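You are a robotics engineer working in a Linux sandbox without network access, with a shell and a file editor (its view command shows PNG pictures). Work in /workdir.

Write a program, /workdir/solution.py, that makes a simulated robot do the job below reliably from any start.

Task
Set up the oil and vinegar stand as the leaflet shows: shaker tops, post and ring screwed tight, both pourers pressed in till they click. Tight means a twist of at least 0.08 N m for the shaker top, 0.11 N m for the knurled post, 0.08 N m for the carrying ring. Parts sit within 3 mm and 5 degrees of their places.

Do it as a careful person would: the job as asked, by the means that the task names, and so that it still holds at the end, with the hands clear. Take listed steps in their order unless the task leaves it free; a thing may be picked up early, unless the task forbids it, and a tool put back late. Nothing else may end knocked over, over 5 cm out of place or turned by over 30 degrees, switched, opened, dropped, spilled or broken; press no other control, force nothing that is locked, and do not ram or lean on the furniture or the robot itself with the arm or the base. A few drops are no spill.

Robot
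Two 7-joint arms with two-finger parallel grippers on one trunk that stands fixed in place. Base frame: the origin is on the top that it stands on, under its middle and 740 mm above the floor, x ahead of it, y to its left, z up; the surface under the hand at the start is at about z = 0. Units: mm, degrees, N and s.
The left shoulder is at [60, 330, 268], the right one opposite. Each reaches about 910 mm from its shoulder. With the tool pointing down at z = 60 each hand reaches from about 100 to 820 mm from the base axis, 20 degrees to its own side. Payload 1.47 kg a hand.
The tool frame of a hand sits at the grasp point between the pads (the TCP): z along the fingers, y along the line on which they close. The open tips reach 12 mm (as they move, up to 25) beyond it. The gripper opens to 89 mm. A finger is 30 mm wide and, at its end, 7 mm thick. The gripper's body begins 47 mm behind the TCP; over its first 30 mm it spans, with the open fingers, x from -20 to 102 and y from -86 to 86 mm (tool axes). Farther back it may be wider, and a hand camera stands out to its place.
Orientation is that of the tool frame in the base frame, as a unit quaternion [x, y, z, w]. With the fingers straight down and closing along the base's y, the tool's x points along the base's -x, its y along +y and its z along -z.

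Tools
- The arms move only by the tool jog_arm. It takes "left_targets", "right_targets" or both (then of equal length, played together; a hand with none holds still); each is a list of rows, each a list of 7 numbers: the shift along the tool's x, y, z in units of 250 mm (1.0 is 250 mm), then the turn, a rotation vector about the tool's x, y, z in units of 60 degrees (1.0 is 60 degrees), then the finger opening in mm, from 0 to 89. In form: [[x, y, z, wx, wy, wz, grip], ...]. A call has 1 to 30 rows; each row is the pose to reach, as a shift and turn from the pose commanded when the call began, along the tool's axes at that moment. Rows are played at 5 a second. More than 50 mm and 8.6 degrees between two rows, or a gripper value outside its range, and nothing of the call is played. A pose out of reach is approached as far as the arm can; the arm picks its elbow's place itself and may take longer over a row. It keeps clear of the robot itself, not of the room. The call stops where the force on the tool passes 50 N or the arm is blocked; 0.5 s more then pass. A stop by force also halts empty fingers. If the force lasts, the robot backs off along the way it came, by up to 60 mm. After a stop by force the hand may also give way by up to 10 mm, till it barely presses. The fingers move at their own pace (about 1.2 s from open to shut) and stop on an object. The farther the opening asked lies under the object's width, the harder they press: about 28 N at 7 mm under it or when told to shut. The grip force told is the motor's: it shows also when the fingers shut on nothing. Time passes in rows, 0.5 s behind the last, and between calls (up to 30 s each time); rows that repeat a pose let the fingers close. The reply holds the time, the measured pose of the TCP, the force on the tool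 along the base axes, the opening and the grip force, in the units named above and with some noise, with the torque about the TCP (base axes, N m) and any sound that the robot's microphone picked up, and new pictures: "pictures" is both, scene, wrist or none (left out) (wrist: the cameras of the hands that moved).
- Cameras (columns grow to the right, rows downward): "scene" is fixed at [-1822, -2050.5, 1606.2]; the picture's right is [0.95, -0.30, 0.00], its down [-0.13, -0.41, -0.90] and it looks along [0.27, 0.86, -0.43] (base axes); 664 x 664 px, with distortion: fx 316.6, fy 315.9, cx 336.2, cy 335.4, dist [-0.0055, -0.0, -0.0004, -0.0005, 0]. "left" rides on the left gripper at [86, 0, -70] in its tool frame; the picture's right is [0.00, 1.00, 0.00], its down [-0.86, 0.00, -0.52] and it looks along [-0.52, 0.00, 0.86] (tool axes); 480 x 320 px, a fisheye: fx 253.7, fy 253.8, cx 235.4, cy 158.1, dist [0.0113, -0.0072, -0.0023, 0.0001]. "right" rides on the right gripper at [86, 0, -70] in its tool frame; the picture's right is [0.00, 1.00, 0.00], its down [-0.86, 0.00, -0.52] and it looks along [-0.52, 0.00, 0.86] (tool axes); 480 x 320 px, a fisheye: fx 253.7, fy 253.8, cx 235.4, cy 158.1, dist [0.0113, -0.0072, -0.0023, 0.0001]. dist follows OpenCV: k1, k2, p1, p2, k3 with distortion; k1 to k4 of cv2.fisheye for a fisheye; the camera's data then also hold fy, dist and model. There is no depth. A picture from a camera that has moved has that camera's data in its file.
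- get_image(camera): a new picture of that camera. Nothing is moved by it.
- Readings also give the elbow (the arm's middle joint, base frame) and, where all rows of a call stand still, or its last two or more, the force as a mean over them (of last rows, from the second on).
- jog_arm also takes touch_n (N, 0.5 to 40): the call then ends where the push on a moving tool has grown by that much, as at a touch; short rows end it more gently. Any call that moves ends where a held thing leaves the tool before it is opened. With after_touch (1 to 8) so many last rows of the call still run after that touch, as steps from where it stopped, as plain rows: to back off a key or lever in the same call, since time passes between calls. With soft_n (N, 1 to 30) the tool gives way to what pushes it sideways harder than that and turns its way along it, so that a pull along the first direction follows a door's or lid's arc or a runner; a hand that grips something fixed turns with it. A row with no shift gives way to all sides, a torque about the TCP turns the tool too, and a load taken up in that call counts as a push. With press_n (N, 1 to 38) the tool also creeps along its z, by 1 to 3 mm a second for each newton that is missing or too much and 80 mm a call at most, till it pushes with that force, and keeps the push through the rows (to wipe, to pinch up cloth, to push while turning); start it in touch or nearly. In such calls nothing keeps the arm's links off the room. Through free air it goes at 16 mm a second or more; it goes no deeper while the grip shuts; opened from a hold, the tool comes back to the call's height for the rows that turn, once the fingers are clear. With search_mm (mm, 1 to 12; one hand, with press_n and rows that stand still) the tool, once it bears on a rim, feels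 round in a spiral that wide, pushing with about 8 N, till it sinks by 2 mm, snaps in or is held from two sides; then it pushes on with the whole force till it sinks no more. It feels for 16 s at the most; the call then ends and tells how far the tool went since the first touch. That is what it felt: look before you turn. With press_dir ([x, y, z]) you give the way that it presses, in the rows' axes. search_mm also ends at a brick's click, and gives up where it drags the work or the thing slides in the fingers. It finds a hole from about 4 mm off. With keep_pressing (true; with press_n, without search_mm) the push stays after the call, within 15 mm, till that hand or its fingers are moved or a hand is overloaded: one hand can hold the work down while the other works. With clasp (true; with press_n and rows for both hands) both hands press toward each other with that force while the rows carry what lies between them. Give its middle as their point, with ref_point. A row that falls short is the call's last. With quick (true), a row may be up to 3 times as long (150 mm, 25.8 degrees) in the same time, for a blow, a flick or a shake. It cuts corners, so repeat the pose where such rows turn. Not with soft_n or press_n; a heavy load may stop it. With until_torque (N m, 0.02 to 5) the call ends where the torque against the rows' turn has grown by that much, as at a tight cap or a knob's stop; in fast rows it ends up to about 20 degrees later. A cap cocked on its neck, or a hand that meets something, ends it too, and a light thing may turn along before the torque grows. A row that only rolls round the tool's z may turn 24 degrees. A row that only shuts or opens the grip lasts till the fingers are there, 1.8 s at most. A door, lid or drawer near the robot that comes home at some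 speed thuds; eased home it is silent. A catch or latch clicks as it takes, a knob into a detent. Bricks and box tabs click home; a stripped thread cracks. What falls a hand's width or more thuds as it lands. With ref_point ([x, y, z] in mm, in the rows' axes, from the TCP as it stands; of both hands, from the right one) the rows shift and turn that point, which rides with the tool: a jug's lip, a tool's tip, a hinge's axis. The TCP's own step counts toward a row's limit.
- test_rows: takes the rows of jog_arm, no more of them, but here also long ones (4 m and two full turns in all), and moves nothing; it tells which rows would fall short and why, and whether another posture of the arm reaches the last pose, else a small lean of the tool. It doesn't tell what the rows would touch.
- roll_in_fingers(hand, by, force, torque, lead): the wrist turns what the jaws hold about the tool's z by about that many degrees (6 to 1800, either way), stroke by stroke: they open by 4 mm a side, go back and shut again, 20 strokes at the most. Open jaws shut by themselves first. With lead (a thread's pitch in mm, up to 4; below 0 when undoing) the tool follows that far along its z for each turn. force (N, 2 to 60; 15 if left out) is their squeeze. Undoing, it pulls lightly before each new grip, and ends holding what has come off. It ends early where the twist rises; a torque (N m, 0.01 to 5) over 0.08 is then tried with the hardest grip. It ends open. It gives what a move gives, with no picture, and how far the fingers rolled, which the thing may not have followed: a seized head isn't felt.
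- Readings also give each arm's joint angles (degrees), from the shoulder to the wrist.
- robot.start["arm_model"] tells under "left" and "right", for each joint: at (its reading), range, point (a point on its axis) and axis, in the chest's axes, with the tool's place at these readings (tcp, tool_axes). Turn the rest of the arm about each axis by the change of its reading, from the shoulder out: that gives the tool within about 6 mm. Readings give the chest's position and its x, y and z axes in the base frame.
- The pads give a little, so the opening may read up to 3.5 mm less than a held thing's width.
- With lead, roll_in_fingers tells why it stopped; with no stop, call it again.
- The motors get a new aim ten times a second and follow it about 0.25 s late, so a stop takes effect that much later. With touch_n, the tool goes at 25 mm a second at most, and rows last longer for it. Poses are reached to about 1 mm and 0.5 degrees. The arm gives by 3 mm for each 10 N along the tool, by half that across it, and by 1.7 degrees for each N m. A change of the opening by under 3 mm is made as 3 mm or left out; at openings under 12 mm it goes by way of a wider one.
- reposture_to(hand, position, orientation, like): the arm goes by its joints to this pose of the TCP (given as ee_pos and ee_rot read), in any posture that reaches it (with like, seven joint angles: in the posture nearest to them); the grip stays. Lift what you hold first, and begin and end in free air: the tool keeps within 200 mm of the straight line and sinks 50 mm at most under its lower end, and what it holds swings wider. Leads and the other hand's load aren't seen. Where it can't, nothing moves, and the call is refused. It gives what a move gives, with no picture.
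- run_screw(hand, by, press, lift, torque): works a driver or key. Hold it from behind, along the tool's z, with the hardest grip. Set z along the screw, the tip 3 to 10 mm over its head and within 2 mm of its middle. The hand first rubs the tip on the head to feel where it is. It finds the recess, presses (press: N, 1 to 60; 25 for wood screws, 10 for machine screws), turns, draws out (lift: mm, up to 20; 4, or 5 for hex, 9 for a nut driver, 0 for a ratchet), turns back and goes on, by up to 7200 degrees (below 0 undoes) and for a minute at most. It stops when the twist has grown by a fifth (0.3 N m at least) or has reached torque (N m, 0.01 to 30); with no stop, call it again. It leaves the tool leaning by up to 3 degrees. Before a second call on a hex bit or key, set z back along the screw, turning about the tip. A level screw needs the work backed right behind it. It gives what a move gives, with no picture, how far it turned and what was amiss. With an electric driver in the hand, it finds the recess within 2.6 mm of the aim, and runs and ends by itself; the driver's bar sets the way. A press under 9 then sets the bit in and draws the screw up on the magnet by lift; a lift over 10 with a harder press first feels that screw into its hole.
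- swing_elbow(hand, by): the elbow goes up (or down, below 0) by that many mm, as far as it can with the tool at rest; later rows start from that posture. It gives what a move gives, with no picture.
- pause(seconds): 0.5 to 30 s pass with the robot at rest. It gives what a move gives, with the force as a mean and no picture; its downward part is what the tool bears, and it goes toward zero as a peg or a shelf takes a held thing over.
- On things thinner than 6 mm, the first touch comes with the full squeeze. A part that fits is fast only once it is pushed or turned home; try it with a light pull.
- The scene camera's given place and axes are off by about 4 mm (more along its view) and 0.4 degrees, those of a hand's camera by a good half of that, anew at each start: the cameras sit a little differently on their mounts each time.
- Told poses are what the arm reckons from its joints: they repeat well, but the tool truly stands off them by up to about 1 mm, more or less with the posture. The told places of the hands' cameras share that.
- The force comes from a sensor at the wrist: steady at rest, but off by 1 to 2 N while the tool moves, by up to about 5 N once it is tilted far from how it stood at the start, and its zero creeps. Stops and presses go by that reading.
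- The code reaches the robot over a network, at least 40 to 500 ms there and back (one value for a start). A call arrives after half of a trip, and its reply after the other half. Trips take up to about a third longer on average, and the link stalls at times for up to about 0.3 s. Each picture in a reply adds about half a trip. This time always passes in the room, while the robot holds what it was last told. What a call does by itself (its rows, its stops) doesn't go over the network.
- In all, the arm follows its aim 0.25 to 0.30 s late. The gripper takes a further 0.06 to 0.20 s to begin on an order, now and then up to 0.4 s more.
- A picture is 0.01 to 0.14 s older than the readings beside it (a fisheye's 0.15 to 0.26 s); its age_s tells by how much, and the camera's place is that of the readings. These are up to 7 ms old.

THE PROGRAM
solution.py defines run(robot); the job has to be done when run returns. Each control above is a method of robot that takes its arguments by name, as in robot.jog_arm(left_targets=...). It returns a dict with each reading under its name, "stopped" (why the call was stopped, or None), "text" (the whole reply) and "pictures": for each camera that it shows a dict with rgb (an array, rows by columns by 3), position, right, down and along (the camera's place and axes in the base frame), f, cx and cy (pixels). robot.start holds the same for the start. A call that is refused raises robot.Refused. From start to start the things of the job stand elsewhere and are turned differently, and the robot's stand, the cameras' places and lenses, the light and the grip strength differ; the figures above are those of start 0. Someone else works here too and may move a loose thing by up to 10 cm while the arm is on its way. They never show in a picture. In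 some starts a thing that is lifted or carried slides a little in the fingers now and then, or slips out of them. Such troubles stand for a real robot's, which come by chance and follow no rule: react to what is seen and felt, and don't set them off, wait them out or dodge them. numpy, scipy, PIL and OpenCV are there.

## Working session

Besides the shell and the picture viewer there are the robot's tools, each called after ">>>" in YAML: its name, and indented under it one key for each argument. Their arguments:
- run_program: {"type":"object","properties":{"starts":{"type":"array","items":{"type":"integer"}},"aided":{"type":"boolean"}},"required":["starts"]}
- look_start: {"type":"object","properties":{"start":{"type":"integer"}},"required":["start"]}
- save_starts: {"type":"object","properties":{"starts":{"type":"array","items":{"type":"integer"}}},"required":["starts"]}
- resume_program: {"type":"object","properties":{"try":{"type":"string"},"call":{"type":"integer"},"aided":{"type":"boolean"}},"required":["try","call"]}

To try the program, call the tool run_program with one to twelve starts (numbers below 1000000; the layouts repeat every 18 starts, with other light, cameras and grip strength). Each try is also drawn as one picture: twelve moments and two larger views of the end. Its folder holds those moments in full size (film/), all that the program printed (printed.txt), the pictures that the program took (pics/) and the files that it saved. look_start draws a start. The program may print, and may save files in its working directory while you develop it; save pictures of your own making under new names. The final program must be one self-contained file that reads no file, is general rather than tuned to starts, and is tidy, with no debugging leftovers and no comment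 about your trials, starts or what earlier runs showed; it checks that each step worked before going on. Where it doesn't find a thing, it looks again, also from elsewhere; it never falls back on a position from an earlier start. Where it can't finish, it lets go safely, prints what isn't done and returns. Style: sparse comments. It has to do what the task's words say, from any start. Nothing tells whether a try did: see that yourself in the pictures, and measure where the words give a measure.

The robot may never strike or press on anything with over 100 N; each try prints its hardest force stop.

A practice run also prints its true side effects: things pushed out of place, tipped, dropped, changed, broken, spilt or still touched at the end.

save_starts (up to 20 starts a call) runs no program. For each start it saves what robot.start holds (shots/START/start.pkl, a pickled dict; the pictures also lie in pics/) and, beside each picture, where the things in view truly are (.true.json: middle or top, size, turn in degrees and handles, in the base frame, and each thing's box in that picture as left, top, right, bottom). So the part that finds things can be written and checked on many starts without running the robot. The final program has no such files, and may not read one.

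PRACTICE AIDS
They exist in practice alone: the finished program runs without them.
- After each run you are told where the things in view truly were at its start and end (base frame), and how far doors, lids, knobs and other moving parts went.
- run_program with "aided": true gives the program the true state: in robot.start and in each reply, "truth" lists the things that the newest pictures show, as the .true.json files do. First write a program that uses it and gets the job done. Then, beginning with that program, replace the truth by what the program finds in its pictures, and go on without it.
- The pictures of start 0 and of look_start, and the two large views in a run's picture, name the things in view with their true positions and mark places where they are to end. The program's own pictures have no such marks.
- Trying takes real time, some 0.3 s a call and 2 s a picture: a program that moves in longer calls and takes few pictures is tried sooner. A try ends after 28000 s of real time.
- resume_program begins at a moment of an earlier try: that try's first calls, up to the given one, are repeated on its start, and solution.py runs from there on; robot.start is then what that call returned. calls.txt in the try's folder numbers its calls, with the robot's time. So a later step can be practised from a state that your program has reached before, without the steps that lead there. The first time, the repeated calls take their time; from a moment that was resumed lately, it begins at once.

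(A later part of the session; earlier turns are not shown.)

```bash
cd /workdir && cat dev/build.sh && wc -l src/*.py && cat src/j_job.py
```

```text
#!/bin/bash
cd /workdir; cat src/*.py > solution.py; for f in "$@"; do cat dev/$f.py >> solution.py; done; python -m py_compile solution.py && wc -l solution.py
   81 src/a_geom.py
  221 src/b_shapes.py
  181 src/c_arm.py
  159 src/d_view.py
  104 src/e_parts.py
  227 src/f_cell.py
  121 src/g_find.py
  233 src/h_sight.py
  335 src/j_job.py
 1662 total
# ---------------------------------------------------------------- the job

TIGHT, PUTS = .2, 3
# Places to try round a seat: along the camera's line of sight, where the picture tells least, and across it.
DABS = sorted(((u, v, 0) for u in np.arange(-4.5, 5, 1.5) for v in np.arange(-3, 4, 1.5) if u * u + 2 * v * v < 21),
              key=lambda dab: dab[0] ** 2 + 2 * dab[1] ** 2)


class Job:
    def __init__(self, robot):
        self.cell = Cell(robot)
        self.sight = Sight(self.cell)
        plinth = self.plinth = Thing('plinth', PLINTH)
        shakers = [Shaker('salt shaker', plinth, at(*SQUARE_SEATS[0], 20)),
                   Shaker('pepper shaker', plinth, at(*SQUARE_SEATS[1], 20), BLACK)]
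        bottles = [Bottle('oil bottle', plinth, at(*ROUND_SEATS[0], 20), GREEN),
                   Bottle('vinegar bottle', plinth, at(*ROUND_SEATS[1], 20), RED)]
        post = Post('knurled post', plinth, at(*STUD, 20))
        self.parts = [*shakers, *(Top('shaker top', shaker, at(z=48)) for shaker in shakers),
                      post, Ring('carrying ring', post, at(z=130)),
                      *bottles, *(Pourer('pourer', bottle, at(z=100)) for bottle in bottles)]
        self.cell.things = [plinth, Leaflet('leaflet', Leaflet.solids), Block('block', Block.solids),
                            *sorted(self.parts, key=lambda part: -np.prod(part.high - part.low))]
        self.stops, self.puts = None, 0

    def seats(self, part):
        pose = part.base.pose @ part.seat @ at(z=part.travel)
        pose[:3, :3] = self.plinth.pose[:3, :3]
        return pose @ rot_z(part.spins)

    def is_seated(self, part):
        off, slack = inv(self.seats(part)[0]) @ part.pose, 2 if part.home or part.turned > 200 else 1
        return (length(off[:2, 3]) < 2.8 * slack and -part.travel - 6 < off[2, 3] < 2.8 * slack
                and angle_between(off[:3, 2], UP) < 4 * slack)

    def check_stand(self, view):
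        plinth = self.plinth
        if plinth.pose is None:
            raise Trouble('the stand was moved')
        plinth.pose = at(z=-plinth.pose[2, 3]) @ plinth.pose
        if self.sight.refit(plinth, view, [3, 3, .3, 0, 0, 2]) < SEEN:
            raise self.sight.lose(plinth)

    def plan_grasp(self, part):
        """A grasp on the part or its loose twin, and the places to set it down at if that grasp cannot fit it."""
        cell, seats = self.cell, self.seats(part)
        for detour in False, True:
            for twin in (each for each in self.parts if each.name == part.name and each.host is None):
                part.trade_places(twin)
                plan, stops = cell.plan_detour(part, seats) if detour else (cell.plan_pick(part, seats, part.holds[:1]), None)
                if plan:
                    return plan, stops
                part.trade_places(twin)
        self.sight.lose(part)
        raise Trouble(f'no way to take hold of the {part.name}')

    def pick(self, part, plan):
        cell, sight, arm, hold = self.cell, self.sight, plan.arm, plan.hold
        held, before = inv(part.pose) @ plan.pose, part.middle
        arm.set_grip(plan.opening)
        cell.take_turn(arm, plan.joints)
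        view = sight.look(arm)
        if len(cell.found()) < len(cell.things):
            return
        for thing in cell.things:
            if thing is not part and thing.host is None and thing.distance(before) < 80:
                sight.refit(thing, view, [2, 2, 0, 0, 0, 2])
        if isinstance(part, Top) and (part.handled or part.pose[2, 2] < .9) and sight.turn_over(part, view):
            return
        upright, cornered = abs(part.pose[2, 2]) > .9, isinstance(part, Shaker)
        restarts = frame(before) @ rot_z([0, 30, -30] if upright and cornered else [0]) @ frame(-before)
        if not sight.refit(part, view, [4, 4, 0, 0, 0, 6 * (cornered or not upright)], restarts=restarts) > SEEN:
            raise sight.lose(part)
        pose = part.pose @ held
        if length(part.middle - before) > 12 or length(turn_of(inv(plan.pose) @ pose)) > 15:
            return
        if np.isinf(cell.rate(arm, pose[None], pose[None] @ at(z=-HOVER), plan.opening)[1][0]):
            return
        part.handled = True
        arm.straight(pose @ at(z=-HOVER + 15))
        if arm.straight(pose, step=5, touch_n=7)['stopped']:
            raise sight.lose(part)
        arm.set_grip(0)
        if abs(arm.width - hold.width) > 3.5:
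            raise sight.lose(part)
        arm.load, arm.hold, arm.held_width, arm.grasp = part, hold, arm.width, inv(held)
        part.taken, part.host, part.local, part.turned, part.home = part.pose, arm, inv(held), 0, False
        arm.follow(at(z=np.array([.5, 1, 2, 3, 5, 10, RISE])) @ arm.aim)

    def bring_over(self, arm, seats):
        """Brings the part in the hand over one of the seats. Returns that seat's number and a picture from there."""
        part = arm.load
        part.local = arm.grasp
        plan = self.cell.plan_place(arm, part, seats, inv(part.local), arm.hold)
        if np.isinf(plan.cost):
            self.puts = PUTS
            raise Trouble(f'the {part.name} cannot be put down with this grasp')
        chosen = length((seats - plan.pose @ part.local).reshape(-1, 16)).argmin()
        self.cell.take_turn(arm, plan.joints)
        view = self.sight.look(arm)
        pads, sideways = arm.pose @ at(z=tip_reach(arm.width) - arm.hold.depth), np.cross(arm.pose[:3, 1], UP)
        slides = [frame(aside * sideways - down * UP) for aside in (-8, 0, 8) for down in (3, 11)]
        support = self.sight.refit(part, view, [1.6 - abs(arm.pose[2, 2]), .3, 2, .3, 3, .5], pads, slides, [5, .3, 5, .3, 6, .5])
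        if support < SEEN - .1 and self.puts <= PUTS:
            self.puts = PUTS
            raise Trouble(f'the {part.name} does not sit in the hand as meant')
        return chosen, view

    def lower(self, arm, seat, entry, beyond=8):
        """Lowers the part till it touches, slowly from the height entry above the seat on.
        Returns how high it stands then, if it has not slid down in the fingers."""
        target = seat @ inv(arm.load.local)
        if length((arm.aim - target)[:2, 3]) > .1:
            arm.straight(at(z=entry + 12) @ target, step=10)
        if not arm.straight(at(z=entry + 5) @ target, step=4, touch_n=7)['stopped']:
            lag = (arm.aim - arm.pose)[:3, 3] * [1, 1, 0]
            if not arm.straight(at(*lag - beyond * UP) @ target, step=1.5, touch_n=5)['stopped']:
                raise Trouble(f'the {arm.load.name} met no seat')
        return (arm.pose @ arm.grasp - seat)[2, 3]

    def dab_in(self, arm, seat, eye):
        """Dabs the part down round its seat till it sinks clearly lower than the rim."""
        overlap, heights, toward = arm.load.overlap, [], (seat[:3, 3] - eye)
        spots = at(*(rot_z(np.degrees(np.arctan2(toward[1], toward[0])))[:3, :3] @ np.transpose(DABS))) @ seat
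        for spot in spots:
            heights.append(self.lower(arm, spot, overlap))
            entered = min(heights) < max(overlap, *heights) - .45 * overlap
            if entered and heights[-1] < min(heights) + 1:
                return
            arm.straight(at(z=overlap + 3) @ arm.aim, step=10)
            if entered and self.lower(arm, spots[np.argmin(heights)], overlap) < min(heights) + 1:
                return
            if entered:
                break
        raise Trouble(f'the {arm.load.name} does not go in')

    def let_go(self, arm, host, pose):
        part, arm.load = arm.load, None
        part.host = host
        part.pose = pose
        arm.set_grip(arm.held_width + 10)
        arm.straight(arm.aim @ at(z=-HOVER))

    def put(self, arm):
        part, base = arm.load, arm.load.base
        chosen, view = self.bring_over(arm, self.seats(part))
        self.check_stand(view)
        if base is not self.plinth and not self.sight.refit(base, view, [.7, .7, 0, 0, 0, 1.5], restarts=()) > SEEN:
            raise Trouble(f'the {base.name} is not seen in its place')
        seat = self.seats(part)[chosen]
        self.dab_in(arm, seat, view.eye)
        if (part.pose - seat)[2, 3] > 2.3:
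            arm.jog(arm.aim[None], hold=4, press_n=9, press_dir=(-arm.aim[2, :3]).tolist())
        self.let_go(arm, base, seat)
        self.check_seated(arm, part)

    def check_seated(self, arm, part):
        view, meant = self.sight.look(arm), part.local
        self.check_stand(view)
        if self.sight.refit(part, view, [.7, .7, 2, 1, 1, 2], part.pose, restarts=()) < SEEN or not self.is_seated(part):
            raise self.sight.lose(part)
        part.local = meant

    def reach_down(self, part, opening):
        """Brings a hand just above the seated part. Returns the arm, the grip pose, its roll and all the free rolls."""
        hold, ring = part.finish, isinstance(part, Ring)
        from_above = hold.spot @ pointing_down(0) @ at(z=hold.depth - tip_reach(hold.width))
        arm, rolls, joints = self.cell.plan_strokes(part.pose @ from_above, opening)
        first = np.argmax(rolls % 180 == 0) if ring else 0 if part.turns else len(rolls) // 2
        arm.set_grip(opening)
        self.cell.take_turn(arm, joints[first])
        view, place = self.sight.look(arm), part.local[:3, 3]
        self.check_stand(view)
        if self.sight.refit(part, view, [1.2, 1.2, 0, 0, 0, 3 * ring], restarts=()) < SEEN:
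            raise self.sight.lose(part)
        grip = part.pose @ from_above
        part.local[:3, 3] = place
        arm.straight(grip @ rot_z(rolls[first]) @ at(z=-45))
        if arm.straight(grip @ rot_z(rolls[first]), step=5, touch_n=7)['stopped']:
            raise Trouble(f'the hand met something at the {part.name}')
        return arm, grip, rolls[first], rolls

    def press(self, part):
        """Presses on the collar with the finger tips, astride the spout, till it clicks."""
        arm = self.reach_down(part, part.finish.width)[0]
        start, zero, arm.heard = arm.aim, arm.read('wrist_force'), ''
        for depth in np.arange(4, 40, 1.5):
            arm.straight(start @ at(z=depth))
            force = arm.read('wrist_force') - zero
            if 'snap' in arm.heard or force[2] > 41:
                break
            start = at(*.15 * force[:2]) @ start
        if 'snap' in arm.heard:
            part.local, part.home = part.local @ at(z=-part.travel), True
        arm.straight(start @ at(z=-HOVER), step=10)
        self.check_seated(arm, part)
        if not part.home:
            raise Trouble('the pourer does not click')

    def screw(self, part):
        ring, width, total = isinstance(part, Ring), part.finish.width, 360 * part.turns
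        opening, before = 56 if ring else width + 12, part.turned
        arm, grip, roll, rolls = self.reach_down(part, opening)
        if ring and not part.turned:
            roll = self.square_up(arm, part, roll, rolls)
        while True:
            zero, idle = arm.read('wrist_force'), arm.read('wrist_torque')[2]
            arm.set_grip(0)
            if abs(arm.width - width) > 3.5:
                raise self.sight.lose(part)
            grip = at(*.1 * (arm.read('wrist_force') - zero)[:2]) @ grip
            span = rolls[-1] - roll
            fast = np.clip(total - 60 - part.turned, 0, span)
            angles = np.r_[np.linspace(0, fast, int(fast / 22) + 2), np.linspace(fast, span, int((span - fast) / 4) + 2)]
            angles = np.unique(angles)[1:]
            sunk = (np.minimum(part.turned + angles, total) - min(part.turned, total)) * part.travel / total
            reply = arm.follow(grip @ rot_z(roll + angles) @ at(z=sunk), until_torque=TIGHT)
            tight = reply['stopped'] or arm.read('wrist_torque')[2] - idle > .8 * TIGHT
            done = (turn_of(inv(grip @ rot_z(roll)) @ arm.pose)[2] + 10) % 360 - 10
            sunk = np.interp(done, angles, sunk)
            part.turned += done
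            part.local = part.local @ rot_z(-done) @ at(z=-sunk)
            grip = grip @ at(z=sunk)
            arm.set_grip(opening)
            if tight or part.turned > total + 400:
                break
            end, roll = roll + done, (rolls[0] + (roll + done - rolls[0]) % 180 if ring else rolls[0])
            arm.follow(grip @ rot_z(np.linspace(end, roll, int((end - roll) / 22) + 2)[1:]))
        # A stop that comes too soon counts only if a new grip meets it again.
        part.home = bool(tight) and (part.turned > total - 100 or before > max(total / 2, part.turned - 30))
        arm.straight(arm.aim @ at(z=-HOVER))
        if not tight:
            raise self.sight.lose(part)
        self.check_seated(arm, part)
        if not part.home:
            raise Trouble(f'the {part.name} is not yet tight')

    def square_up(self, arm, ring, roll, rolls):
        """The ring ends as it stood when the thread took it, after 15 degrees of a forward turn.
        So it is eased up and set in line with the stand."""
        skews = (turn_of(inv(self.plinth.pose) @ ring.pose)[2] + 90) % 180 + np.array([-272, -92, 88])
        turn = min((a for a in skews - 15 * (skews < 15) if rolls[0] <= roll + a < rolls[-1]), key=abs, default=0)
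        arm.set_grip(0)
        arm.straight(arm.aim @ at(z=-2.5), step=.35)
        arm.straight(arm.aim @ rot_z(turn))
        arm.straight(arm.aim @ at(z=2.9), step=1)
        ring.local = ring.local @ rot_z(-turn)
        return roll + turn

    def set_down(self, arm):
        part, stop = arm.load, self.stops[self.bring_over(arm, self.stops)[0]]
        self.lower(arm, stop, 0, 25)
        self.let_go(arm, None, stop)
        if self.puts > PUTS:
            self.sight.lose(part)

    def advance(self, part):
        """Does the next thing that the part needs."""
        cell = self.cell
        self.sight.search()
        if isinstance(part.host, Arm):
            self.puts += 1
            if self.puts > PUTS:
                self.stops = cell.resting_places(part)
            self.put(part.host) if self.stops is None else self.set_down(part.host)
        elif part.host is None and self.is_seated(part):
            part.ride_on(part.base)
            part.local[:3] = (part.seat @ at(z=part.travel * (not part.turned)) @ rot_z(turn_of(part.local)[2]))[:3]
        elif part.host is None:
            (plan, self.stops), self.puts = self.plan_grasp(part), 0
            self.pick(part, plan)
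        elif not part.done:
            self.screw(part) if part.turns else self.press(part)

    def inspect(self):
        """Looks over the finished stand; a part that two pictures miss is given up. Tells whether all is there."""
        sight, missed = self.sight, self.parts
        sight.prior, sight.seen = around(self.plinth.middle, 40), 0 * sight.seen
        for _ in range(2):
            view = sight.look_round()
            self.check_stand(view)
            missed = [part for part in missed if sight.refit(part, view, [.3, .3, .3, 0, 0, 0], restarts=()) < SEEN - .1]
            if not missed:
                return True
        raise sight.lose(missed[0])

    def back_off(self, arm):
        arm.call('pause', seconds=1)
        if arm.lost_load():
            self.sight.lose(arm.load)
            arm.load = None
        if arm.load is None and arm.read('finger_force') > 5:
            arm.set_grip(arm.width + 12)
        if self.cell.gaps(arm, arm.joints[None], arm.width, arm.load_balls())[0] < 15 or arm.pose[2, 3] < 150:
            arm.straight(at(z=RISE) @ arm.aim if arm.load else arm.aim @ at(z=-40))

    def fold_arms(self):
        for arm in self.cell.arms:
            arm.straight(at(z=max(0, 340 - arm.aim[2, 3])) @ arm.aim, step=40)
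        self.cell.floor = 265
        for arm in self.cell.arms:
            self.cell.travel(arm, FOLDED)
            self.sight.study(self.sight.look(arm))

    def attempt(self, action, *arguments):
        try:
            return action(*arguments)
        except Trouble as trouble:
            print(trouble)
            self.cell.doubt += 2
            for arm in self.cell.arms if action != self.back_off else ():
                self.attempt(self.back_off, arm)

    def run(self):
        cell, tries = self.cell, Counter()
        self.attempt(self.fold_arms)
        while True:
            part = next((part for part in [arm.load for arm in cell.arms] + self.parts if part and not part.done), None)
            cell.doubt *= part in tries
            tries[part] += 1
            if tries[part] > (24 if part else 3) or not part and self.attempt(self.inspect):
                break
            if part:
                self.attempt(self.advance, part)
        for arm in cell.arms:
            if arm.load:
                self.stops, self.puts = cell.resting_places(arm.load), PUTS + 1
                any(self.attempt(self.set_down, arm) for _ in range(4) if arm.load)
            self.attempt(cell.travel, arm, arm.parked)
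        undone = [part.name for part in self.parts if not part.done]
        print('Not done: ' + ', '.join(undone) if undone else 'The stand is set up.')


def run(robot):
    Job(robot).run()
```

```bash
cd /workdir && cat src/h_sight.py
```

```text
# ---------------------------------------------------------------- looking

SPOTS = np.mgrid[-60:900:40, -700:720:40, 0:1].reshape(3, -1).T
SEEN, CLEAR, MEMORY = .42, .66, 20


def quality(view, points, things):
    """How well the view shows the points, from 0 to 1."""
    uv, ways = view.project(points), points - view.eye
    hidden = view.sample(view.covered(things).astype(np.float32), uv.reshape(-1, len(SPOTS), 2)).reshape(uv.shape[:-1])
    return view.inside(uv, 15) * (1 - hidden) * np.clip((720 - length(ways)) / 300, .03, 1)


def around(centre, spread):
    weights = np.exp(-(length(SPOTS - centre * [1, 1, 0]) / spread) ** 2 / 2) + 1e-9
    return weights / weights.sum()


def best_of(options):
    return max(options, key=lambda option: option[0], default=(0, None))


ANYWHERE = around(np.array([350, 0, 0]), 330)


class Sight:
    """Takes pictures and keeps the poses of the cell's things up to date."""

    def __init__(self, cell):
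        self.cell = cell
        self.told = {arm: inv(arm.pose) @ told_pose(cell.readings['pictures'][arm.side]) for arm in cell.arms}
        self.mounts, self.finger_views, self.last = {}, {arm: [] for arm in cell.arms}, {}
        self.evidence, self.prior, self.seen = [], ANYWHERE, np.zeros(len(SPOTS))
        for arm in cell.arms:
            self.take_in(arm, cell.readings['pictures'][arm.side])

    def calibrate(self, arm, picture):
        """Finds where the camera truly sits from the outline of the open fingers."""
        views, fingers = self.finger_views[arm], Thing('fingers', FINGER_ENDS, at())
        views.append(View(picture, self.told[arm]))
        fit(fingers, views, [2, 2, 3.5, .2, .2, .2], self.told[arm])
        self.mounts[arm] = inv(fingers.pose) @ self.told[arm]

    def take_in(self, arm, picture):
        if arm not in self.mounts or arm.width > OPEN - 1 and len(self.finger_views[arm]) < 5:
            self.calibrate(arm, picture)
        blockers = [Thing('hand', hand_solids(arm.width), arm.pose), self.cell.trunk]
        for each in self.cell.arms:
            centres, radii = each.balls(each.joints[None], each.width)
            solids = [drum(r, z - r, z + r, WHITE, x, y) for (x, y, z), r in zip(centres[0], radii)]
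            blockers.append(Thing('arm', solids[:12] if each is arm else solids, at()))
        self.last[arm] = View(picture, arm.pose @ self.mounts[arm], blockers)
        return self.last[arm]

    def look(self, arm):
        """Takes a picture, and gives up the loose things that it shows to be gone."""
        arm.call('pause', seconds=.5)
        view = self.take_in(arm, arm.robot.get_image(camera=arm.side)['pictures'][arm.side])
        view.evidence = Evidence(view, self.cell.found())
        for thing in view.evidence.doubtful:
            if thing.host is None and thing.pose is not None and length(thing.middle - view.eye) < 450:
                if self.refit(thing, view, [3, 3, 0, 0, 0, 3]) < SEEN - .1:
                    self.lose(thing)
        return view

    def lose(self, thing):
        self.prior = around(thing.middle, 80) + .2 * around(thing.middle, 250) + .05 * ANYWHERE
        self.evidence, self.seen, thing.last_seen = [], 0 * self.seen, thing.middle
        thing.host = thing.local = None
        return Trouble(f'the {thing.name} is not where it was')

    def refit(self, thing, view, sigma, pivot=None, restarts=(at(),), wider=None):
        """Corrects the pose of the thing, with all that it carries; if it shows poorly, also from the restarts (moves
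        in the base frame) with a wider sigma. Returns how well it showed, NaN if it is out of sight."""
        whole, others = self.cell.assembly(thing)
        before, best = thing.pose, fit(whole, [view], sigma, pivot, others)
        merit, pose, middle = best, whole.pose, whole.middle
        for move in restarts if best < CLEAR else ():
            whole.pose = move @ before
            support = fit(whole, [view], wider or np.multiply(sigma, 3), None if pivot is None else move @ pivot, others)
            penalty = .05 + .01 * min(length(whole.middle - middle), 20)
            if support - penalty > merit:
                best, merit, pose = support, support - penalty, whole.pose
        thing.pose = pose if best > SEEN else before
        return best

    def verify(self, thing, pose, evidence, lean):
        """A pose near to this one and how well the thing's edges show there; 0 unless its marks show bare table."""
        whole, others = self.cell.assembly(thing)
        whole.pose, turn = pose, 300 / length(whole.high - whole.low)
        views = [each.view for each in evidence[-5:]]
        support = fit(whole, views, [3, 3, 3 * lean, turn * lean, turn * lean, turn], others=others)
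        good = support > thing.sharpness and sum(each.bare_share(whole) > .6 for each in self.evidence[-10:]) < len(evidence)
        for mark in apply(whole.pose, whole.shell[whole.hull[:, 8] == TABLE]):
            if good and max(np.mean(each.lookup(each.view.project(mark), TABLE) > .2) for each in self.evidence) < .4:
                self.attend(thing, whole.pose, mark[0])
                good = False
        pose, thing.local = whole.pose, None
        return support if good else 0, pose

    def adopt(self, thing, support, pose):
        if support:
            thing.local = pose
            for each in self.evidence:
                each.explain(thing)
        return support > 0

    def attend(self, thing, pose, place):
        """Keeps a pose in mind for the next picture, and draws that toward the place."""
        thing.hunches = [pose, *thing.hunches[:2]]
        self.prior = np.maximum(self.prior, .2 * around(place, 50))

    def judge(self, thing, poses, lean):
        """The best of the poses that two pictures agree on. A place that only one shows is marked for another look."""
        whole, options = self.cell.assembly(thing)[0], []
        for pose in poses:
            scores = np.array([each.likeness(whole, pose[None])[0] for each in self.evidence])
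            if (scores > .35).sum() > 1:
                options.append(self.verify(thing, pose, [self.evidence[i] for i in np.nonzero(scores > .25)[0]], lean))
            elif scores.max() > .45:
                self.attend(thing, pose, pose[:3, 3])
        return best_of(options)

    def detect(self, thing, source, lean):
        """Sets the thing's pose if it is found. A weak match counts only after more pictures."""
        whole, ground = self.cell.assembly(thing)[0], self.cell.ground(thing)

        def possible(points):
            sunk = np.mean((ground.depth(points) > 2) & (points[..., 2] > 0), -1)
            return self.cell.on_table(points, front=thing.front).all(-1) & (sunk < .3) & (points[..., 2].min(-1) < 45)

        poses, thing.hunches = thing.hunches, []
        for rest in thing.rests if thing.handled or len(self.evidence) == MEMORY else thing.rests[:1]:
            poses = [*candidates(whole, source, self.evidence[-10:], rest, possible, ground if lean else None), *poses]
        support, pose = self.judge(thing, poses, lean)
        if thing.handled and 0 < support < CLEAR:
            support, pose = best_of([(support, pose), self.judge(thing, ground.settle(whole, shaken(whole, pose)), True)])
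        if 0 < support < CLEAR - .015 * (len(self.evidence) - 2):
            self.attend(thing, pose, pose[:3, 3])
            return False
        return self.adopt(thing, support, pose)

    def recall(self, part):
        """Tries a part that was last seen at its seat on that seat, where its material may not stand out."""
        if part.base.pose is None or part.last_seen is None:
            return False
        seat = part.base.pose @ part.seat @ at(z=part.travel / 2)
        near = [each for each in self.evidence if length(each.view.eye - seat[:3, 3]) < 450
                and each.view.inside(each.view.project(seat[:3, 3]), 20)]
        if len(near) < 2 or length((part.last_seen - seat[:3, 3])[:2]) > 25:
            return False
        return self.adopt(part, *best_of(self.verify(part, seat @ rot_z(spin), near, True) for spin in part.guises))

    def turn_over(self, top, view):
        """Turns a shaker top over if the picture shows it so. Seen from its open end, the outline suits both ways."""
        options = []
        for pose in top.pose, top.pose @ top.rests[-1]:
            top.pose, open_end_shows = pose, (view.eye - top.middle) @ pose[:3, 2] < 0
            options.append((self.refit(top, view, [4, 4, 0, 0, 0, 6]) + .08 * open_end_shows, top.pose))
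        over = options[1][0] > max(options[0][0], SEEN)
        top.pose = options[int(over)][1]
        return over

    def best_view(self):
        """The arm and joint angles that show the most of what is needed for the least travel."""
        cell, n, options = self.cell, 400, []
        need = self.prior * .3 ** self.seen * np.where(cell.on_table(SPOTS, 30), 1, .02 if cell.table is not None else .2)
        loaded = [arm for arm in cell.arms if arm.load]
        for arm in loaded or cell.arms:
            if cell.table is None:
                places = RNG.uniform([270, -130, 350], [400, 130, 420], (n, 3))
            else:
                places = SPOTS[RNG.choice(len(need), n, p=need / need.sum())] + RNG.normal([0, 0, 290], [130, 130, 60], (n, 3))
            turns = at(*-arm.pose[:3, 3]) @ arm.pose if loaded else pointing_down(0, RNG.uniform(-25, 10, n))
            poses = frame(places) @ rot_z(RNG.uniform(0, 360, n)) @ turns
            q, ok = arm.solve(poses)
            ok &= places[:, 0] > 100
            ok[ok] = cell.gaps(arm, q[ok], OPEN, arm.load_balls(), cell.other(arm).parked) > 30
            ok &= ~arm.shuns(q)
            q, poses, view = q[ok], poses[ok] @ self.mounts[arm], copy(self.last[arm])
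            if not len(q):
                continue
            seen = quality(view, apply(view.pose @ inv(poses), SPOTS), view.blockers[:1])
            effort = 200 + np.abs(q - arm.joints).max(1) + np.abs(cell.other(arm).joints - cell.other(arm).parked).max()
            for i in np.argsort(-seen @ need / effort)[:12]:
                view.pose = poses[i]
                options.append((seen[i] * (quality(view, SPOTS, [cell.trunk, *cell.found()]) > 0) @ need / effort[i], arm, q[i]))
        if not options:
            raise Trouble('no place to look from')
        return best_of(options)[1:]

    def look_round(self):
        arm, joints = self.best_view()
        if arm.load is None and arm.grip < OPEN:
            arm.set_grip(OPEN)
        self.cell.take_turn(arm, joints)
        return self.look(arm)

    def study(self, view):
        cell = self.cell
        self.evidence = [*self.evidence[1 - MEMORY:], view.evidence]
        self.seen += quality(view, SPOTS, [*view.blockers, *cell.found()])
        awaited = set()
        for thing in cell.things:
            # A part is not looked for while a larger one of its material is missing, whose foot might pass for it.
            if thing.local is not None or len(self.evidence) < 2 or awaited & set(thing.skin_kinds):
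                continue
            leans = (False, True)[:1 + (isinstance(thing, Part) and len(self.evidence) > (3 if thing.handled else 15))]
            tasks = [(source, lean) for lean in leans for source in self.evidence[::-1] if (thing, lean) not in source.searched]
            for source, lean in tasks:
                source.searched.add((thing, lean))
            if not (thing.handled and self.recall(thing)):
                any(self.detect(thing, *task) for task in tasks)
            if cell.table is None:
                if thing.local is None:
                    return
                cell.set_table(thing.pose)
            if thing.local is None and isinstance(thing, Part):
                awaited |= set(thing.skin_kinds)

    def search(self):
        """Looks from place to place till all things are found."""
        cell = self.cell
        for _ in range(20):
            missing = [thing for thing in cell.things if thing.local is None]
            cell.floor = max([0] + [min(cell.assembly(thing)[0].high[2], 265) for thing in missing])
            if not missing:
                return
            self.study(self.look_round())
        self.seen /= 2
        raise Trouble('not found: ' + ', '.join(thing.name for thing in missing))
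```

```bash
cd /workdir && dev/build.sh aid && cat src/f_cell.py src/e_parts.py
```

```text
1761 solution.py
# ---------------------------------------------------------------- getting about

HOVER, RISE, APART = 60, 25, 128
Plan = namedtuple('Plan', 'cost arm pose joints opening hold')


class Cell:
    """The arms, what stands round them, and the ways between."""

    def __init__(self, robot):
        self.readings = dict(robot.start)
        self.arms = [Arm(robot, side, self.readings) for side in HANDS]
        feet = [drum(r, 0, z, WHITE, arm.base[0] + x, arm.base[1])
                for arm in self.arms for x, r, z in ((0, 67, 18), (0, 52, 215), (-80, 26, 70))]
        self.trunk = Thing('trunk', MAST + feet, at())
        self.things = []
        self.floor = self.doubt = 0
        self.table = None
        self.walls = np.array([[0, 1, 0, 480], [0, -1, 0, 480], [-.707, .707, 0, 580], [-.707, -.707, 0, 580]])

    def found(self):
        return [thing for thing in self.things if thing.pose is not None]

    def on_table(self, points, margin=0, front=FRONT):
        if self.table is None:
            return length(points - [300, 0, 0]) < 400 - margin
        x, y, _ = np.moveaxis(apply(inv(self.table), points), -1, 0)
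        return np.min([640 - np.abs(x), y - front, WALL - y, points[..., 0] + 130], 0) > margin

    def assembly(self, base):
        """The base and all that rides on it as one thing, and the found things that are no part of that."""
        places = {thing: place for thing in self.things if (place := thing.place_on(base)) is not None}
        whole = base
        if len(places) > 1:
            whole = Thing(base.name, np.vstack([t.solids + np.r_[p[:3, 3], [0] * 6] for t, p in places.items()]), base.pose)
        return whole, [thing for thing in self.found() if thing not in places]

    def ground(self, without):
        return Ground([self.trunk, *(thing for thing in self.assembly(without)[1] if not isinstance(thing.host, Arm))])

    def other(self, arm):
        return self.arms[arm is self.arms[0]]

    def gaps(self, arm, q, opening, load=None, other=None):
        """The free space round the arm, and round what it holds, for each row of joint angles."""
        centres, radii = arm.balls(q, opening, load)
        d = np.minimum((centres @ self.walls[:, :3].T + self.walls[:, 3]).min(-1), centres[..., 2] - self.floor)
        d += 8 * ((radii < 4) & (d > 4))
        for thing in [self.trunk, *self.found()]:
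            if thing is not arm.load:
                d = np.minimum(d, thing.distance(centres))
        theirs = self.other(arm).links((self.other(arm).joints if other is None else other)[None])
        axis = np.vstack([theirs[1][0, :-2], self.other(arm).points[1], apply(theirs[0], UP * [[0], [-90], [-170]])[0]])
        d = np.minimum(d, cdist(centres.reshape(-1, 3), axis).min(1).reshape(d.shape) - APART)
        return (d - radii * np.where(radii > 15, 1.12, 1)).min(1)

    def set_table(self, plinth):
        """Takes the table to lie in line with the stand, with the wall behind, and finds each arm a rest out of the way."""
        self.table, inward = plinth, -plinth[:3, 1]
        self.walls = np.r_[inward, WALL - inward @ plinth[:3, 3]][None]
        q = np.array([[q1, *fold] for q1 in range(-90, 31, 10) for fold in (FOLDED[1:], (-14, 0, 88, 0, 106, 0))], float)
        for arm in self.arms:
            merit = np.minimum(length(arm.forward(q)[0][:, :2, 3] - plinth[:2, 3]), 520) - np.abs(q[:, 0]) + 2 * q[:, 1]
            arm.parked = q[np.argmax(merit + 20 * np.minimum(self.gaps(arm, q, OPEN, other=FOLDED), 35))]

    def route(self, arm, goal):
        """Joint waypoints to the goal, from a roadmap whose edges are checked only when a shortest way uses them."""
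        ends, load = np.array([arm.joints, goal]), arm.load_balls()
        poses = arm.forward(ends)[0]
        tight = self.gaps(arm, ends, arm.width, load) - 1
        shifts = [at(z=z) @ poses @ at(z=-back) for z, back in ((40, 0), (90, 0), (150, 0), (240, 0), (0, 70), (90, 70))]
        near, ok = arm.solve(np.array(shifts), np.tile(ends, (len(shifts), 1)))
        near = near[ok]

        def clear(q):
            away = np.abs(q[:, None] - ends).max(-1)
            ok = self.gaps(arm, q, arm.width, load) >= np.minimum((tight + margin / 35 * away).min(1), margin)
            return ok & (arm.spill_angle(q) < arm.spill_angle(ends).max() + 20)

        def free(a, b):
            q = np.linspace(a, b, int(np.abs(b - a).max() / 1.5) + 2)
            between_ends = np.abs(q[:, None] - ends).max(-1).min(1) > 15
            return not arm.shuns(q[between_ends]).any() and clear(q[1::7]).all() and clear(q).all()

        for spread, margin in ((12, 22), (30, 22), (20, 14), (50, 14), (20, 7), (50, 7)):
            mixed = ends[0] + RNG.uniform(-.3, 1.3, (120, 1)).clip(0, 1) * (ends[1] - ends[0])
            mixed += spread * RNG.normal([0, -.5, 0, -.3, 0, 0, 0], [1, 1, 0, 1, 1, 1, 1], (120, 7))
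            extra = np.vstack([near, arm.levelled(mixed[arm.allows(mixed)])])
            nodes = np.vstack([ends, extra[clear(extra) & ~arm.shuns(extra)]])
            hands = arm.forward(nodes)[0][:, :3, 3]
            cost = cdist(nodes, nodes, 'chebyshev') + cdist(hands, hands) / 5 + 20
            checked = set()
            for _ in range(400):
                total, after = dijkstra(cost, indices=1, return_predecessors=True)
                if np.isinf(total[0]):
                    break
                path = [0]
                while path[-1] != 1:
                    path.append(after[path[-1]])
                for i, j in zip(path, path[1:]):
                    if (i, j) not in checked and not free(nodes[i], nodes[j]):
                        cost[i, j] = cost[j, i] = 0
                        break
                    checked.add((i, j))
                else:
                    return nodes[path]
        arm.failed = np.vstack([arm.failed, goal])
        raise Trouble(f'no free way for the {arm.side} arm')

    def travel(self, arm, goal):
        path = self.route(arm, goal)
        for a, b in zip(path, path[1:]):
            for parts in range(1, 9):
                q = np.linspace(a, b, 2 * parts + 1)
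                hands = arm.forward(q)[0][:, :3, 3]
                if length(hands[1::2] - (hands[:-1:2] + hands[2::2]) / 2).max() < 35 and np.abs(q[2] - q[0]).max() < 150:
                    break
            for stop in q[2::2] if np.abs(b - a).max() > .5 else ():
                arm.repose(stop)

    def take_turn(self, arm, goal):
        """Brings the arm to the goal, once the other one is out of the way."""
        other = self.other(arm)
        if other.load is None and np.abs(other.joints - other.parked).max() > 5:
            self.travel(other, other.parked)
        self.travel(arm, goal)

    def rate(self, arm, poses, starts, opening):
        """Joint angles at the starts, and the cost of the straight ways from there to the poses."""
        q, ok = arm.solve(poses)
        begin = q.copy()
        begin[ok], reached = arm.solve(starts[ok], q[ok])
        ok[ok] = reached & (np.abs(begin - q)[ok].max(1) < 40)
        cost = np.full(len(q), np.inf)
        if ok.any():
            gaps = [self.gaps(arm, (q + k * (begin - q))[ok], opening, other=self.other(arm).parked) for k in (0, .3, .6, 1)]
            gap = np.minimum(np.min(gaps, 0), gaps[-1] - 4)
            slack = np.minimum(q[ok] - arm.limits[:, 0], arm.limits[:, 1] - q[ok]).min(1).clip(0, q[ok, 3] - 20)
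            cost[ok] = np.where(gap > 1, 60 / np.maximum(gap, 1), np.inf) + 20 / (slack + 2)
        cost[arm.shuns(begin) | arm.shuns(q)] += 20
        return begin, cost + np.abs(begin - arm.joints).max(1) / 80 + self.doubt * RNG.random(len(q))

    def pick_options(self, arm, part, hold, ground):
        """For each pitch, the best way to take the part, with the finger tips kept off the ground."""
        slides, last_resort = [0] if hold is part.holds[0] else [0, -10, 10], 8 * (hold.width > 50)
        pitch, slide, roll = (a.reshape(-1, len(part.rolls)) for a in np.meshgrid(hold.pitches, slides, part.rolls))
        tip = tip_reach(hold.width)
        poses = part.pose @ hold.spot @ pointing_down(roll, pitch)
        poses = poses @ at(x=slide + hold.shift * np.sin(np.radians(pitch)), z=hold.depth - tip)
        corners = np.array([[x, y * (hold.width / 2 + 7), tip] for x in (-15, 15) for y in (-1, 1)])
        back = (1.5 + ground.depth(apply(poses, corners)).max(-1)).clip(0) / np.maximum(-poses[..., 2, 2], .1)
        poses, ok = poses @ at(z=-back), (back < hold.depth - 2.2) & (poses[..., 2, 2] < .1)
        best = {}
        for spare, extra in ((26, 0), (11, 4)):
            q, cost = np.zeros(ok.shape + (7,)), np.full(ok.shape, np.inf)
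            q[ok], cost[ok] = self.rate(arm, poses[ok], poses[ok] @ at(z=-HOVER), hold.width + spare)
            cost += extra + last_resort + np.abs(slide) / 3 + angle_between(poses[..., :3, 2], -UP) / 8
            for i, j in enumerate(cost.argmin(1)):
                if cost[i, j] < (best[i].cost if i in best else np.inf):
                    best[i] = Plan(cost[i, j], arm, poses[i, j], q[i, j], hold.width + spare, hold)
        return list(best.values())

    def plan_place(self, arm, part, seats, held, hold):
        """The best of the seats for a part that the tool holds at the pose held, in the part's frame."""
        poses, opening = seats @ held, hold.width + 10
        q, cost = self.rate(arm, poses, at(z=part.overlap + RISE) @ poses, opening)
        ok = np.isfinite(cost)
        cost[ok] += self.rate(arm, poses[ok], poses[ok] @ at(z=-HOVER), opening)[1]
        cost += isinstance(part, Ring) * 8 * (np.abs(seats[:, :3, 0] @ seats[0, :3, 0]) < .99)
        i = cost.argmin()
        return Plan(cost[i] / 2, arm, poses[i], q[i], opening, hold)

    def plan_pick(self, part, seats, holds):
        """The cheapest grasp that also serves to put the part on one of the seats."""
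        ground = self.ground(part)
        plans = [pick._replace(cost=pick.cost + self.plan_place(arm, part, seats, inv(part.pose) @ pick.pose, hold).cost)
                 for arm in self.arms for hold in holds for pick in self.pick_options(arm, part, hold, ground)]
        return min((plan for plan in plans if plan.cost < 70), key=lambda plan: plan.cost, default=None)

    def free_spots(self, part, rests):
        """Places on the table well away from all else, the nearest first: for each, the part's poses in one of the rests."""
        spots = RNG.uniform([150, -450, 0], [650, 450, 0], (600, 3))
        others = [thing for thing in [self.trunk, *self.found()] if thing is not part]
        room = np.min([thing.distance(spots + [0, 0, 15], 200) for thing in others], 0)
        spots = spots[(room > 45 + part.high[2] / 2) & self.on_table(spots, 130) & (apply(inv(self.table), spots)[:, 1] < 190)]
        for spot in spots[np.argsort(length(spots - part.middle) + 200 * RNG.random(len(spots)))][:30]:
            rest = rot_z(RNG.uniform(0, 360)) @ rests[RNG.integers(len(rests))]
            yield at(*spot - apply(rest, [[0, 0, part.high[2] / 2]])[0] * [1, 1, 0]) @ rest @ rot_z(part.rolls - part.rolls[0])

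    def resting_places(self, part):
        """Poses in which to set a part down the same way up as it was taken."""
        rest = min(part.rests, key=lambda rest: abs(rest[2, 2] - part.taken[2, 2]))
        return np.vstack(list(self.free_spots(part, [rest])))

    def plan_detour(self, part, seats):
        """A grasp and a place on the table from which the part is easier to fit."""
        start, fallback = part.pose, None
        for stops in self.free_spots(part, part.rests[:1] if part.spills else part.rests[isinstance(part, Post):]):
            plan = self.plan_pick(part, stops, part.holds)
            if plan:
                part.pose = stops[0]
                onward = self.plan_pick(part, seats, part.holds[:1])
                part.pose = start
                if onward and onward.cost < 35:
                    return plan, stops
                if not fallback or stops[0, 2, 2] > fallback[1][0, 2, 2]:
                    fallback = plan, stops
        return fallback or (None, None)

    def plan_strokes(self, grip, opening):
        """The arm with the widest free range of rolls about a grip from above; these rolls, and their joints."""
        plans = []
        for arm in self.arms:
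            rolls = np.arange(0, 360, 6.)
            poses = grip @ rot_z(rolls)
            q, cost = self.rate(arm, poses, poses @ at(z=-HOVER), opening)
            free = np.isfinite(cost) & (cost <= max(25, cost.min() + 8))
            joined = free & np.roll(free, 1) & (np.abs(q - np.roll(q, 1, 0)).max(1) < 20)
            for first in np.nonzero(free & ~joined)[0]:
                n = np.argmin(np.roll(joined, -first - 1)) + 1
                busy = np.abs(arm.joints - arm.parked).max() > 5
                plans.append((n * (2 if busy else 1), arm, rolls[first] + 6 * np.arange(n), np.roll(q, -first, 0)[:n]))
        if not plans:
            raise Trouble('no room to turn the hand')
        return max(plans, key=lambda plan: plan[0])[1:]


# ---------------------------------------------------------------- the things of the job

# A part is gripped at spot, where it is width wide, with the finger tips depth beyond that point.
# Pitch 0 is a hand that comes down the spot's z axis; one that comes from the side sits higher by shift.
Hold = namedtuple('Hold', 'spot width depth shift pitches')
FROM_ABOVE = (0, 15, -15, 30, -30, 45, 60, 75, 90, 105)
ANY_WAY = (0, 30, -30, 45, -45, 60, -60, 75, -75, 90, -90, 105, -105, 120, -120, 135, -135, 150, -150, 180)


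class Part(Thing):
    """A part with z along its axis and a seat on its base. The first hold serves to fit it, the others only to move
    it, and finish to drive it home. It enters its seat by overlap and then goes home by travel.
    Its guises are the turns about its axis in which it looks different."""
    rolls = spins = np.arange(0, 360, 15)
    turns = travel = turned = 0
    spills, home, finish, taken, guises = False, False, None, None, [0]

    def __init__(self, name, base, seat, colour=WHITE):
        super().__init__(name, [[*solid[:8], colour if colour == BLACK else solid[8] or colour] for solid in self.solids])
        self.base, self.seat = base, seat

    @property
    def done(self):
        return self.host is self.base and (self.home or not self.finish)

    def trade_places(self, twin):
        self.local, twin.local, self.handled, twin.handled = twin.local, self.local, twin.handled, self.handled


class Shaker(Part):
    solids = [square(17.05, .9, 45.9), drum(12.2, 45.9, 57), drum(9.6, 56, 57, HOLE)]
    holds = [Hold(at(z=37), 34, 9, 0, FROM_ABOVE), Hold(at(z=25), 34, 9, 0, ANY_WAY)]
    rolls = spins = np.arange(0, 360, 90)
    rests = [at(), at(z=17) @ rot_y(90)]
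    overlap, spills, sharpness = 16, True, .5


class Top(Part):
    solids = [drum(15.9, -.3, 14.4), drum(12, 14.4, 17, UNSEEN), drum(13.8, -.3, .7, HOLE)]
    holds = [Hold(at(z=9), 32.8, 5, 14, FROM_ABOVE), Hold(at(z=8), 32.8, 6, 0, ANY_WAY)]
    rests = [at(), at(z=16.5) @ rot_y(90), at(z=17) @ rot_y(180)]
    overlap, turns, travel, sheen, finish = 5, 1.5, 3.5, 5, holds[0]

    def spread_skin(self, shares):
        ring = round_about(16, 6.28)
        return np.vstack([r * ring + z * UP for r, z in ((10, 1), (15, 6), (15, 10), (10, 16))]), np.full(64, WHITE)


class Post(Part):
    solids = [drum(9.7, 0, 14.8, BRASS), drum(5.8, 14.8, 106, BRASS), drum(9.8, 106, 128.6, BRASS),
              drum(3.2, 128.6, 139.5, BRASS)]
    holds = [Hold(at(z=118), 20, 9, 0, FROM_ABOVE), *(Hold(at(z=z), 12, 7, 0, ANY_WAY) for z in (75, 45))]
    rests = [at(z=5), at(z=9) @ rot_y(89.4)]
    overlap, turns, travel, sharpness, finish = 7.5, 3, 4, .58, holds[0]


class Ring(Part):
    solids, hoop = [drum(8.7, 0, 13.5, BRASS), drum(5, 13.5, 18, UNSEEN)], (16.8, 3.15, 36)
    holds = [Hold(at(z=36), 40.7, 6, -5, (98, 90, 82, 105)), Hold(at(z=7), 17.6, 7, 0, ANY_WAY),
             Hold(frame([0, 0, 28], [-8, 0, 0]) @ rot_y(90), 57, 6, 0, (90, -90))]
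    rolls, guises = np.array([90, 270]), range(0, 180, 15)
    rests = [at(z=10.6) @ rot_y(98) @ rot_z(90)]
    overlap, turns, travel, sharpness, finish = 6, 3, 4, .52, Hold(at(z=36), 6.5, 4, 0, ())


class Bottle(Part):
    solids = [*cones([(22.45, 0), (22.35, 70), (20.8, 81), (16.1, 89), (10.7, 95), (10.8, 116)]), drum(8.6, 115, 116, HOLE)]
    holds = [Hold(at(z=106), 22, 8, 6, FROM_ABOVE), Hold(at(z=55), 45.5, 12, 0, ANY_WAY)]
    rests = [at(), at(z=23) @ rot_y(90)]
    overlap, spills, sharpness = 20, True, .4


class Pourer(Part):
    solids = [*cones([(5.9, 0), (8.1, 17.4)], WOOD), drum(10.9, 17.4, 28.5), *cones([(3.8, 28.5), (1.7, 62)])]
    holds = [Hold(at(z=23), 21.6, 8, 11, (90, 82, 98, 75, 105)), Hold(at(z=23), 21.6, 8, 0, ANY_WAY),
             Hold(at(z=31) @ rot_y(90), 62, 8, 0, (0, 180))]
    rests = [at(z=11) @ rot_y(90)]
    overlap, travel, sharpness = 15, 1, .67
    finish = Hold(at(z=28.5), 13, -4, 0, ())


class Leaflet(Thing):
    """A folded sheet that stands like a tent behind the stand; z runs up its front."""
    solids = [slab(-210, 210, 0, 1, 0, 305), slab(-209, 209, 2, 100, 0, 290, UNSEEN), slab(-220, 220, 0, 1, -13, -12, TABLE),
              *(slab(x, x + 1, 0, 1, 5, 45, TABLE) for x in (-221, 220))]
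    rests = [frame([0, -95, 0], [-29.5, 0, 0])]
    sharpness, front = .72, 110


class Block(Thing):
    solids, sharpness = [slab(-100, 100, -28, 28, 0, 20, WOOD)], .7


SQUARE_SEATS = [(-45.5, -36.2), (45.5, -36.2)]
ROUND_SEATS = [(-58.2, 30), (58.2, 30)]
STUD = (0, 12)
PLINTH = [slab(-100, 100, -70, 70, 17.8, 18.8), slab(-99, 99, -69, 69, 0, 17, UNSEEN),
          drum(3.5, 19, 31.5, BRASS, *STUD),
          *(square(20.2, 19, 36.2, BRASS, *xy) for xy in SQUARE_SEATS),
          *(drum(26.5, 19, 40.2, BRASS, *xy) for xy in ROUND_SEATS)]
MAST = [drum(52, 0, 45), drum(38, 45, 92), slab(-105, 72, -25, 25, 90, 110),
        *(slab(-60 - z / 4, 42 - z / 4.5, -20, 20, z, z + 130) for z in range(110, 900, 130))]
```

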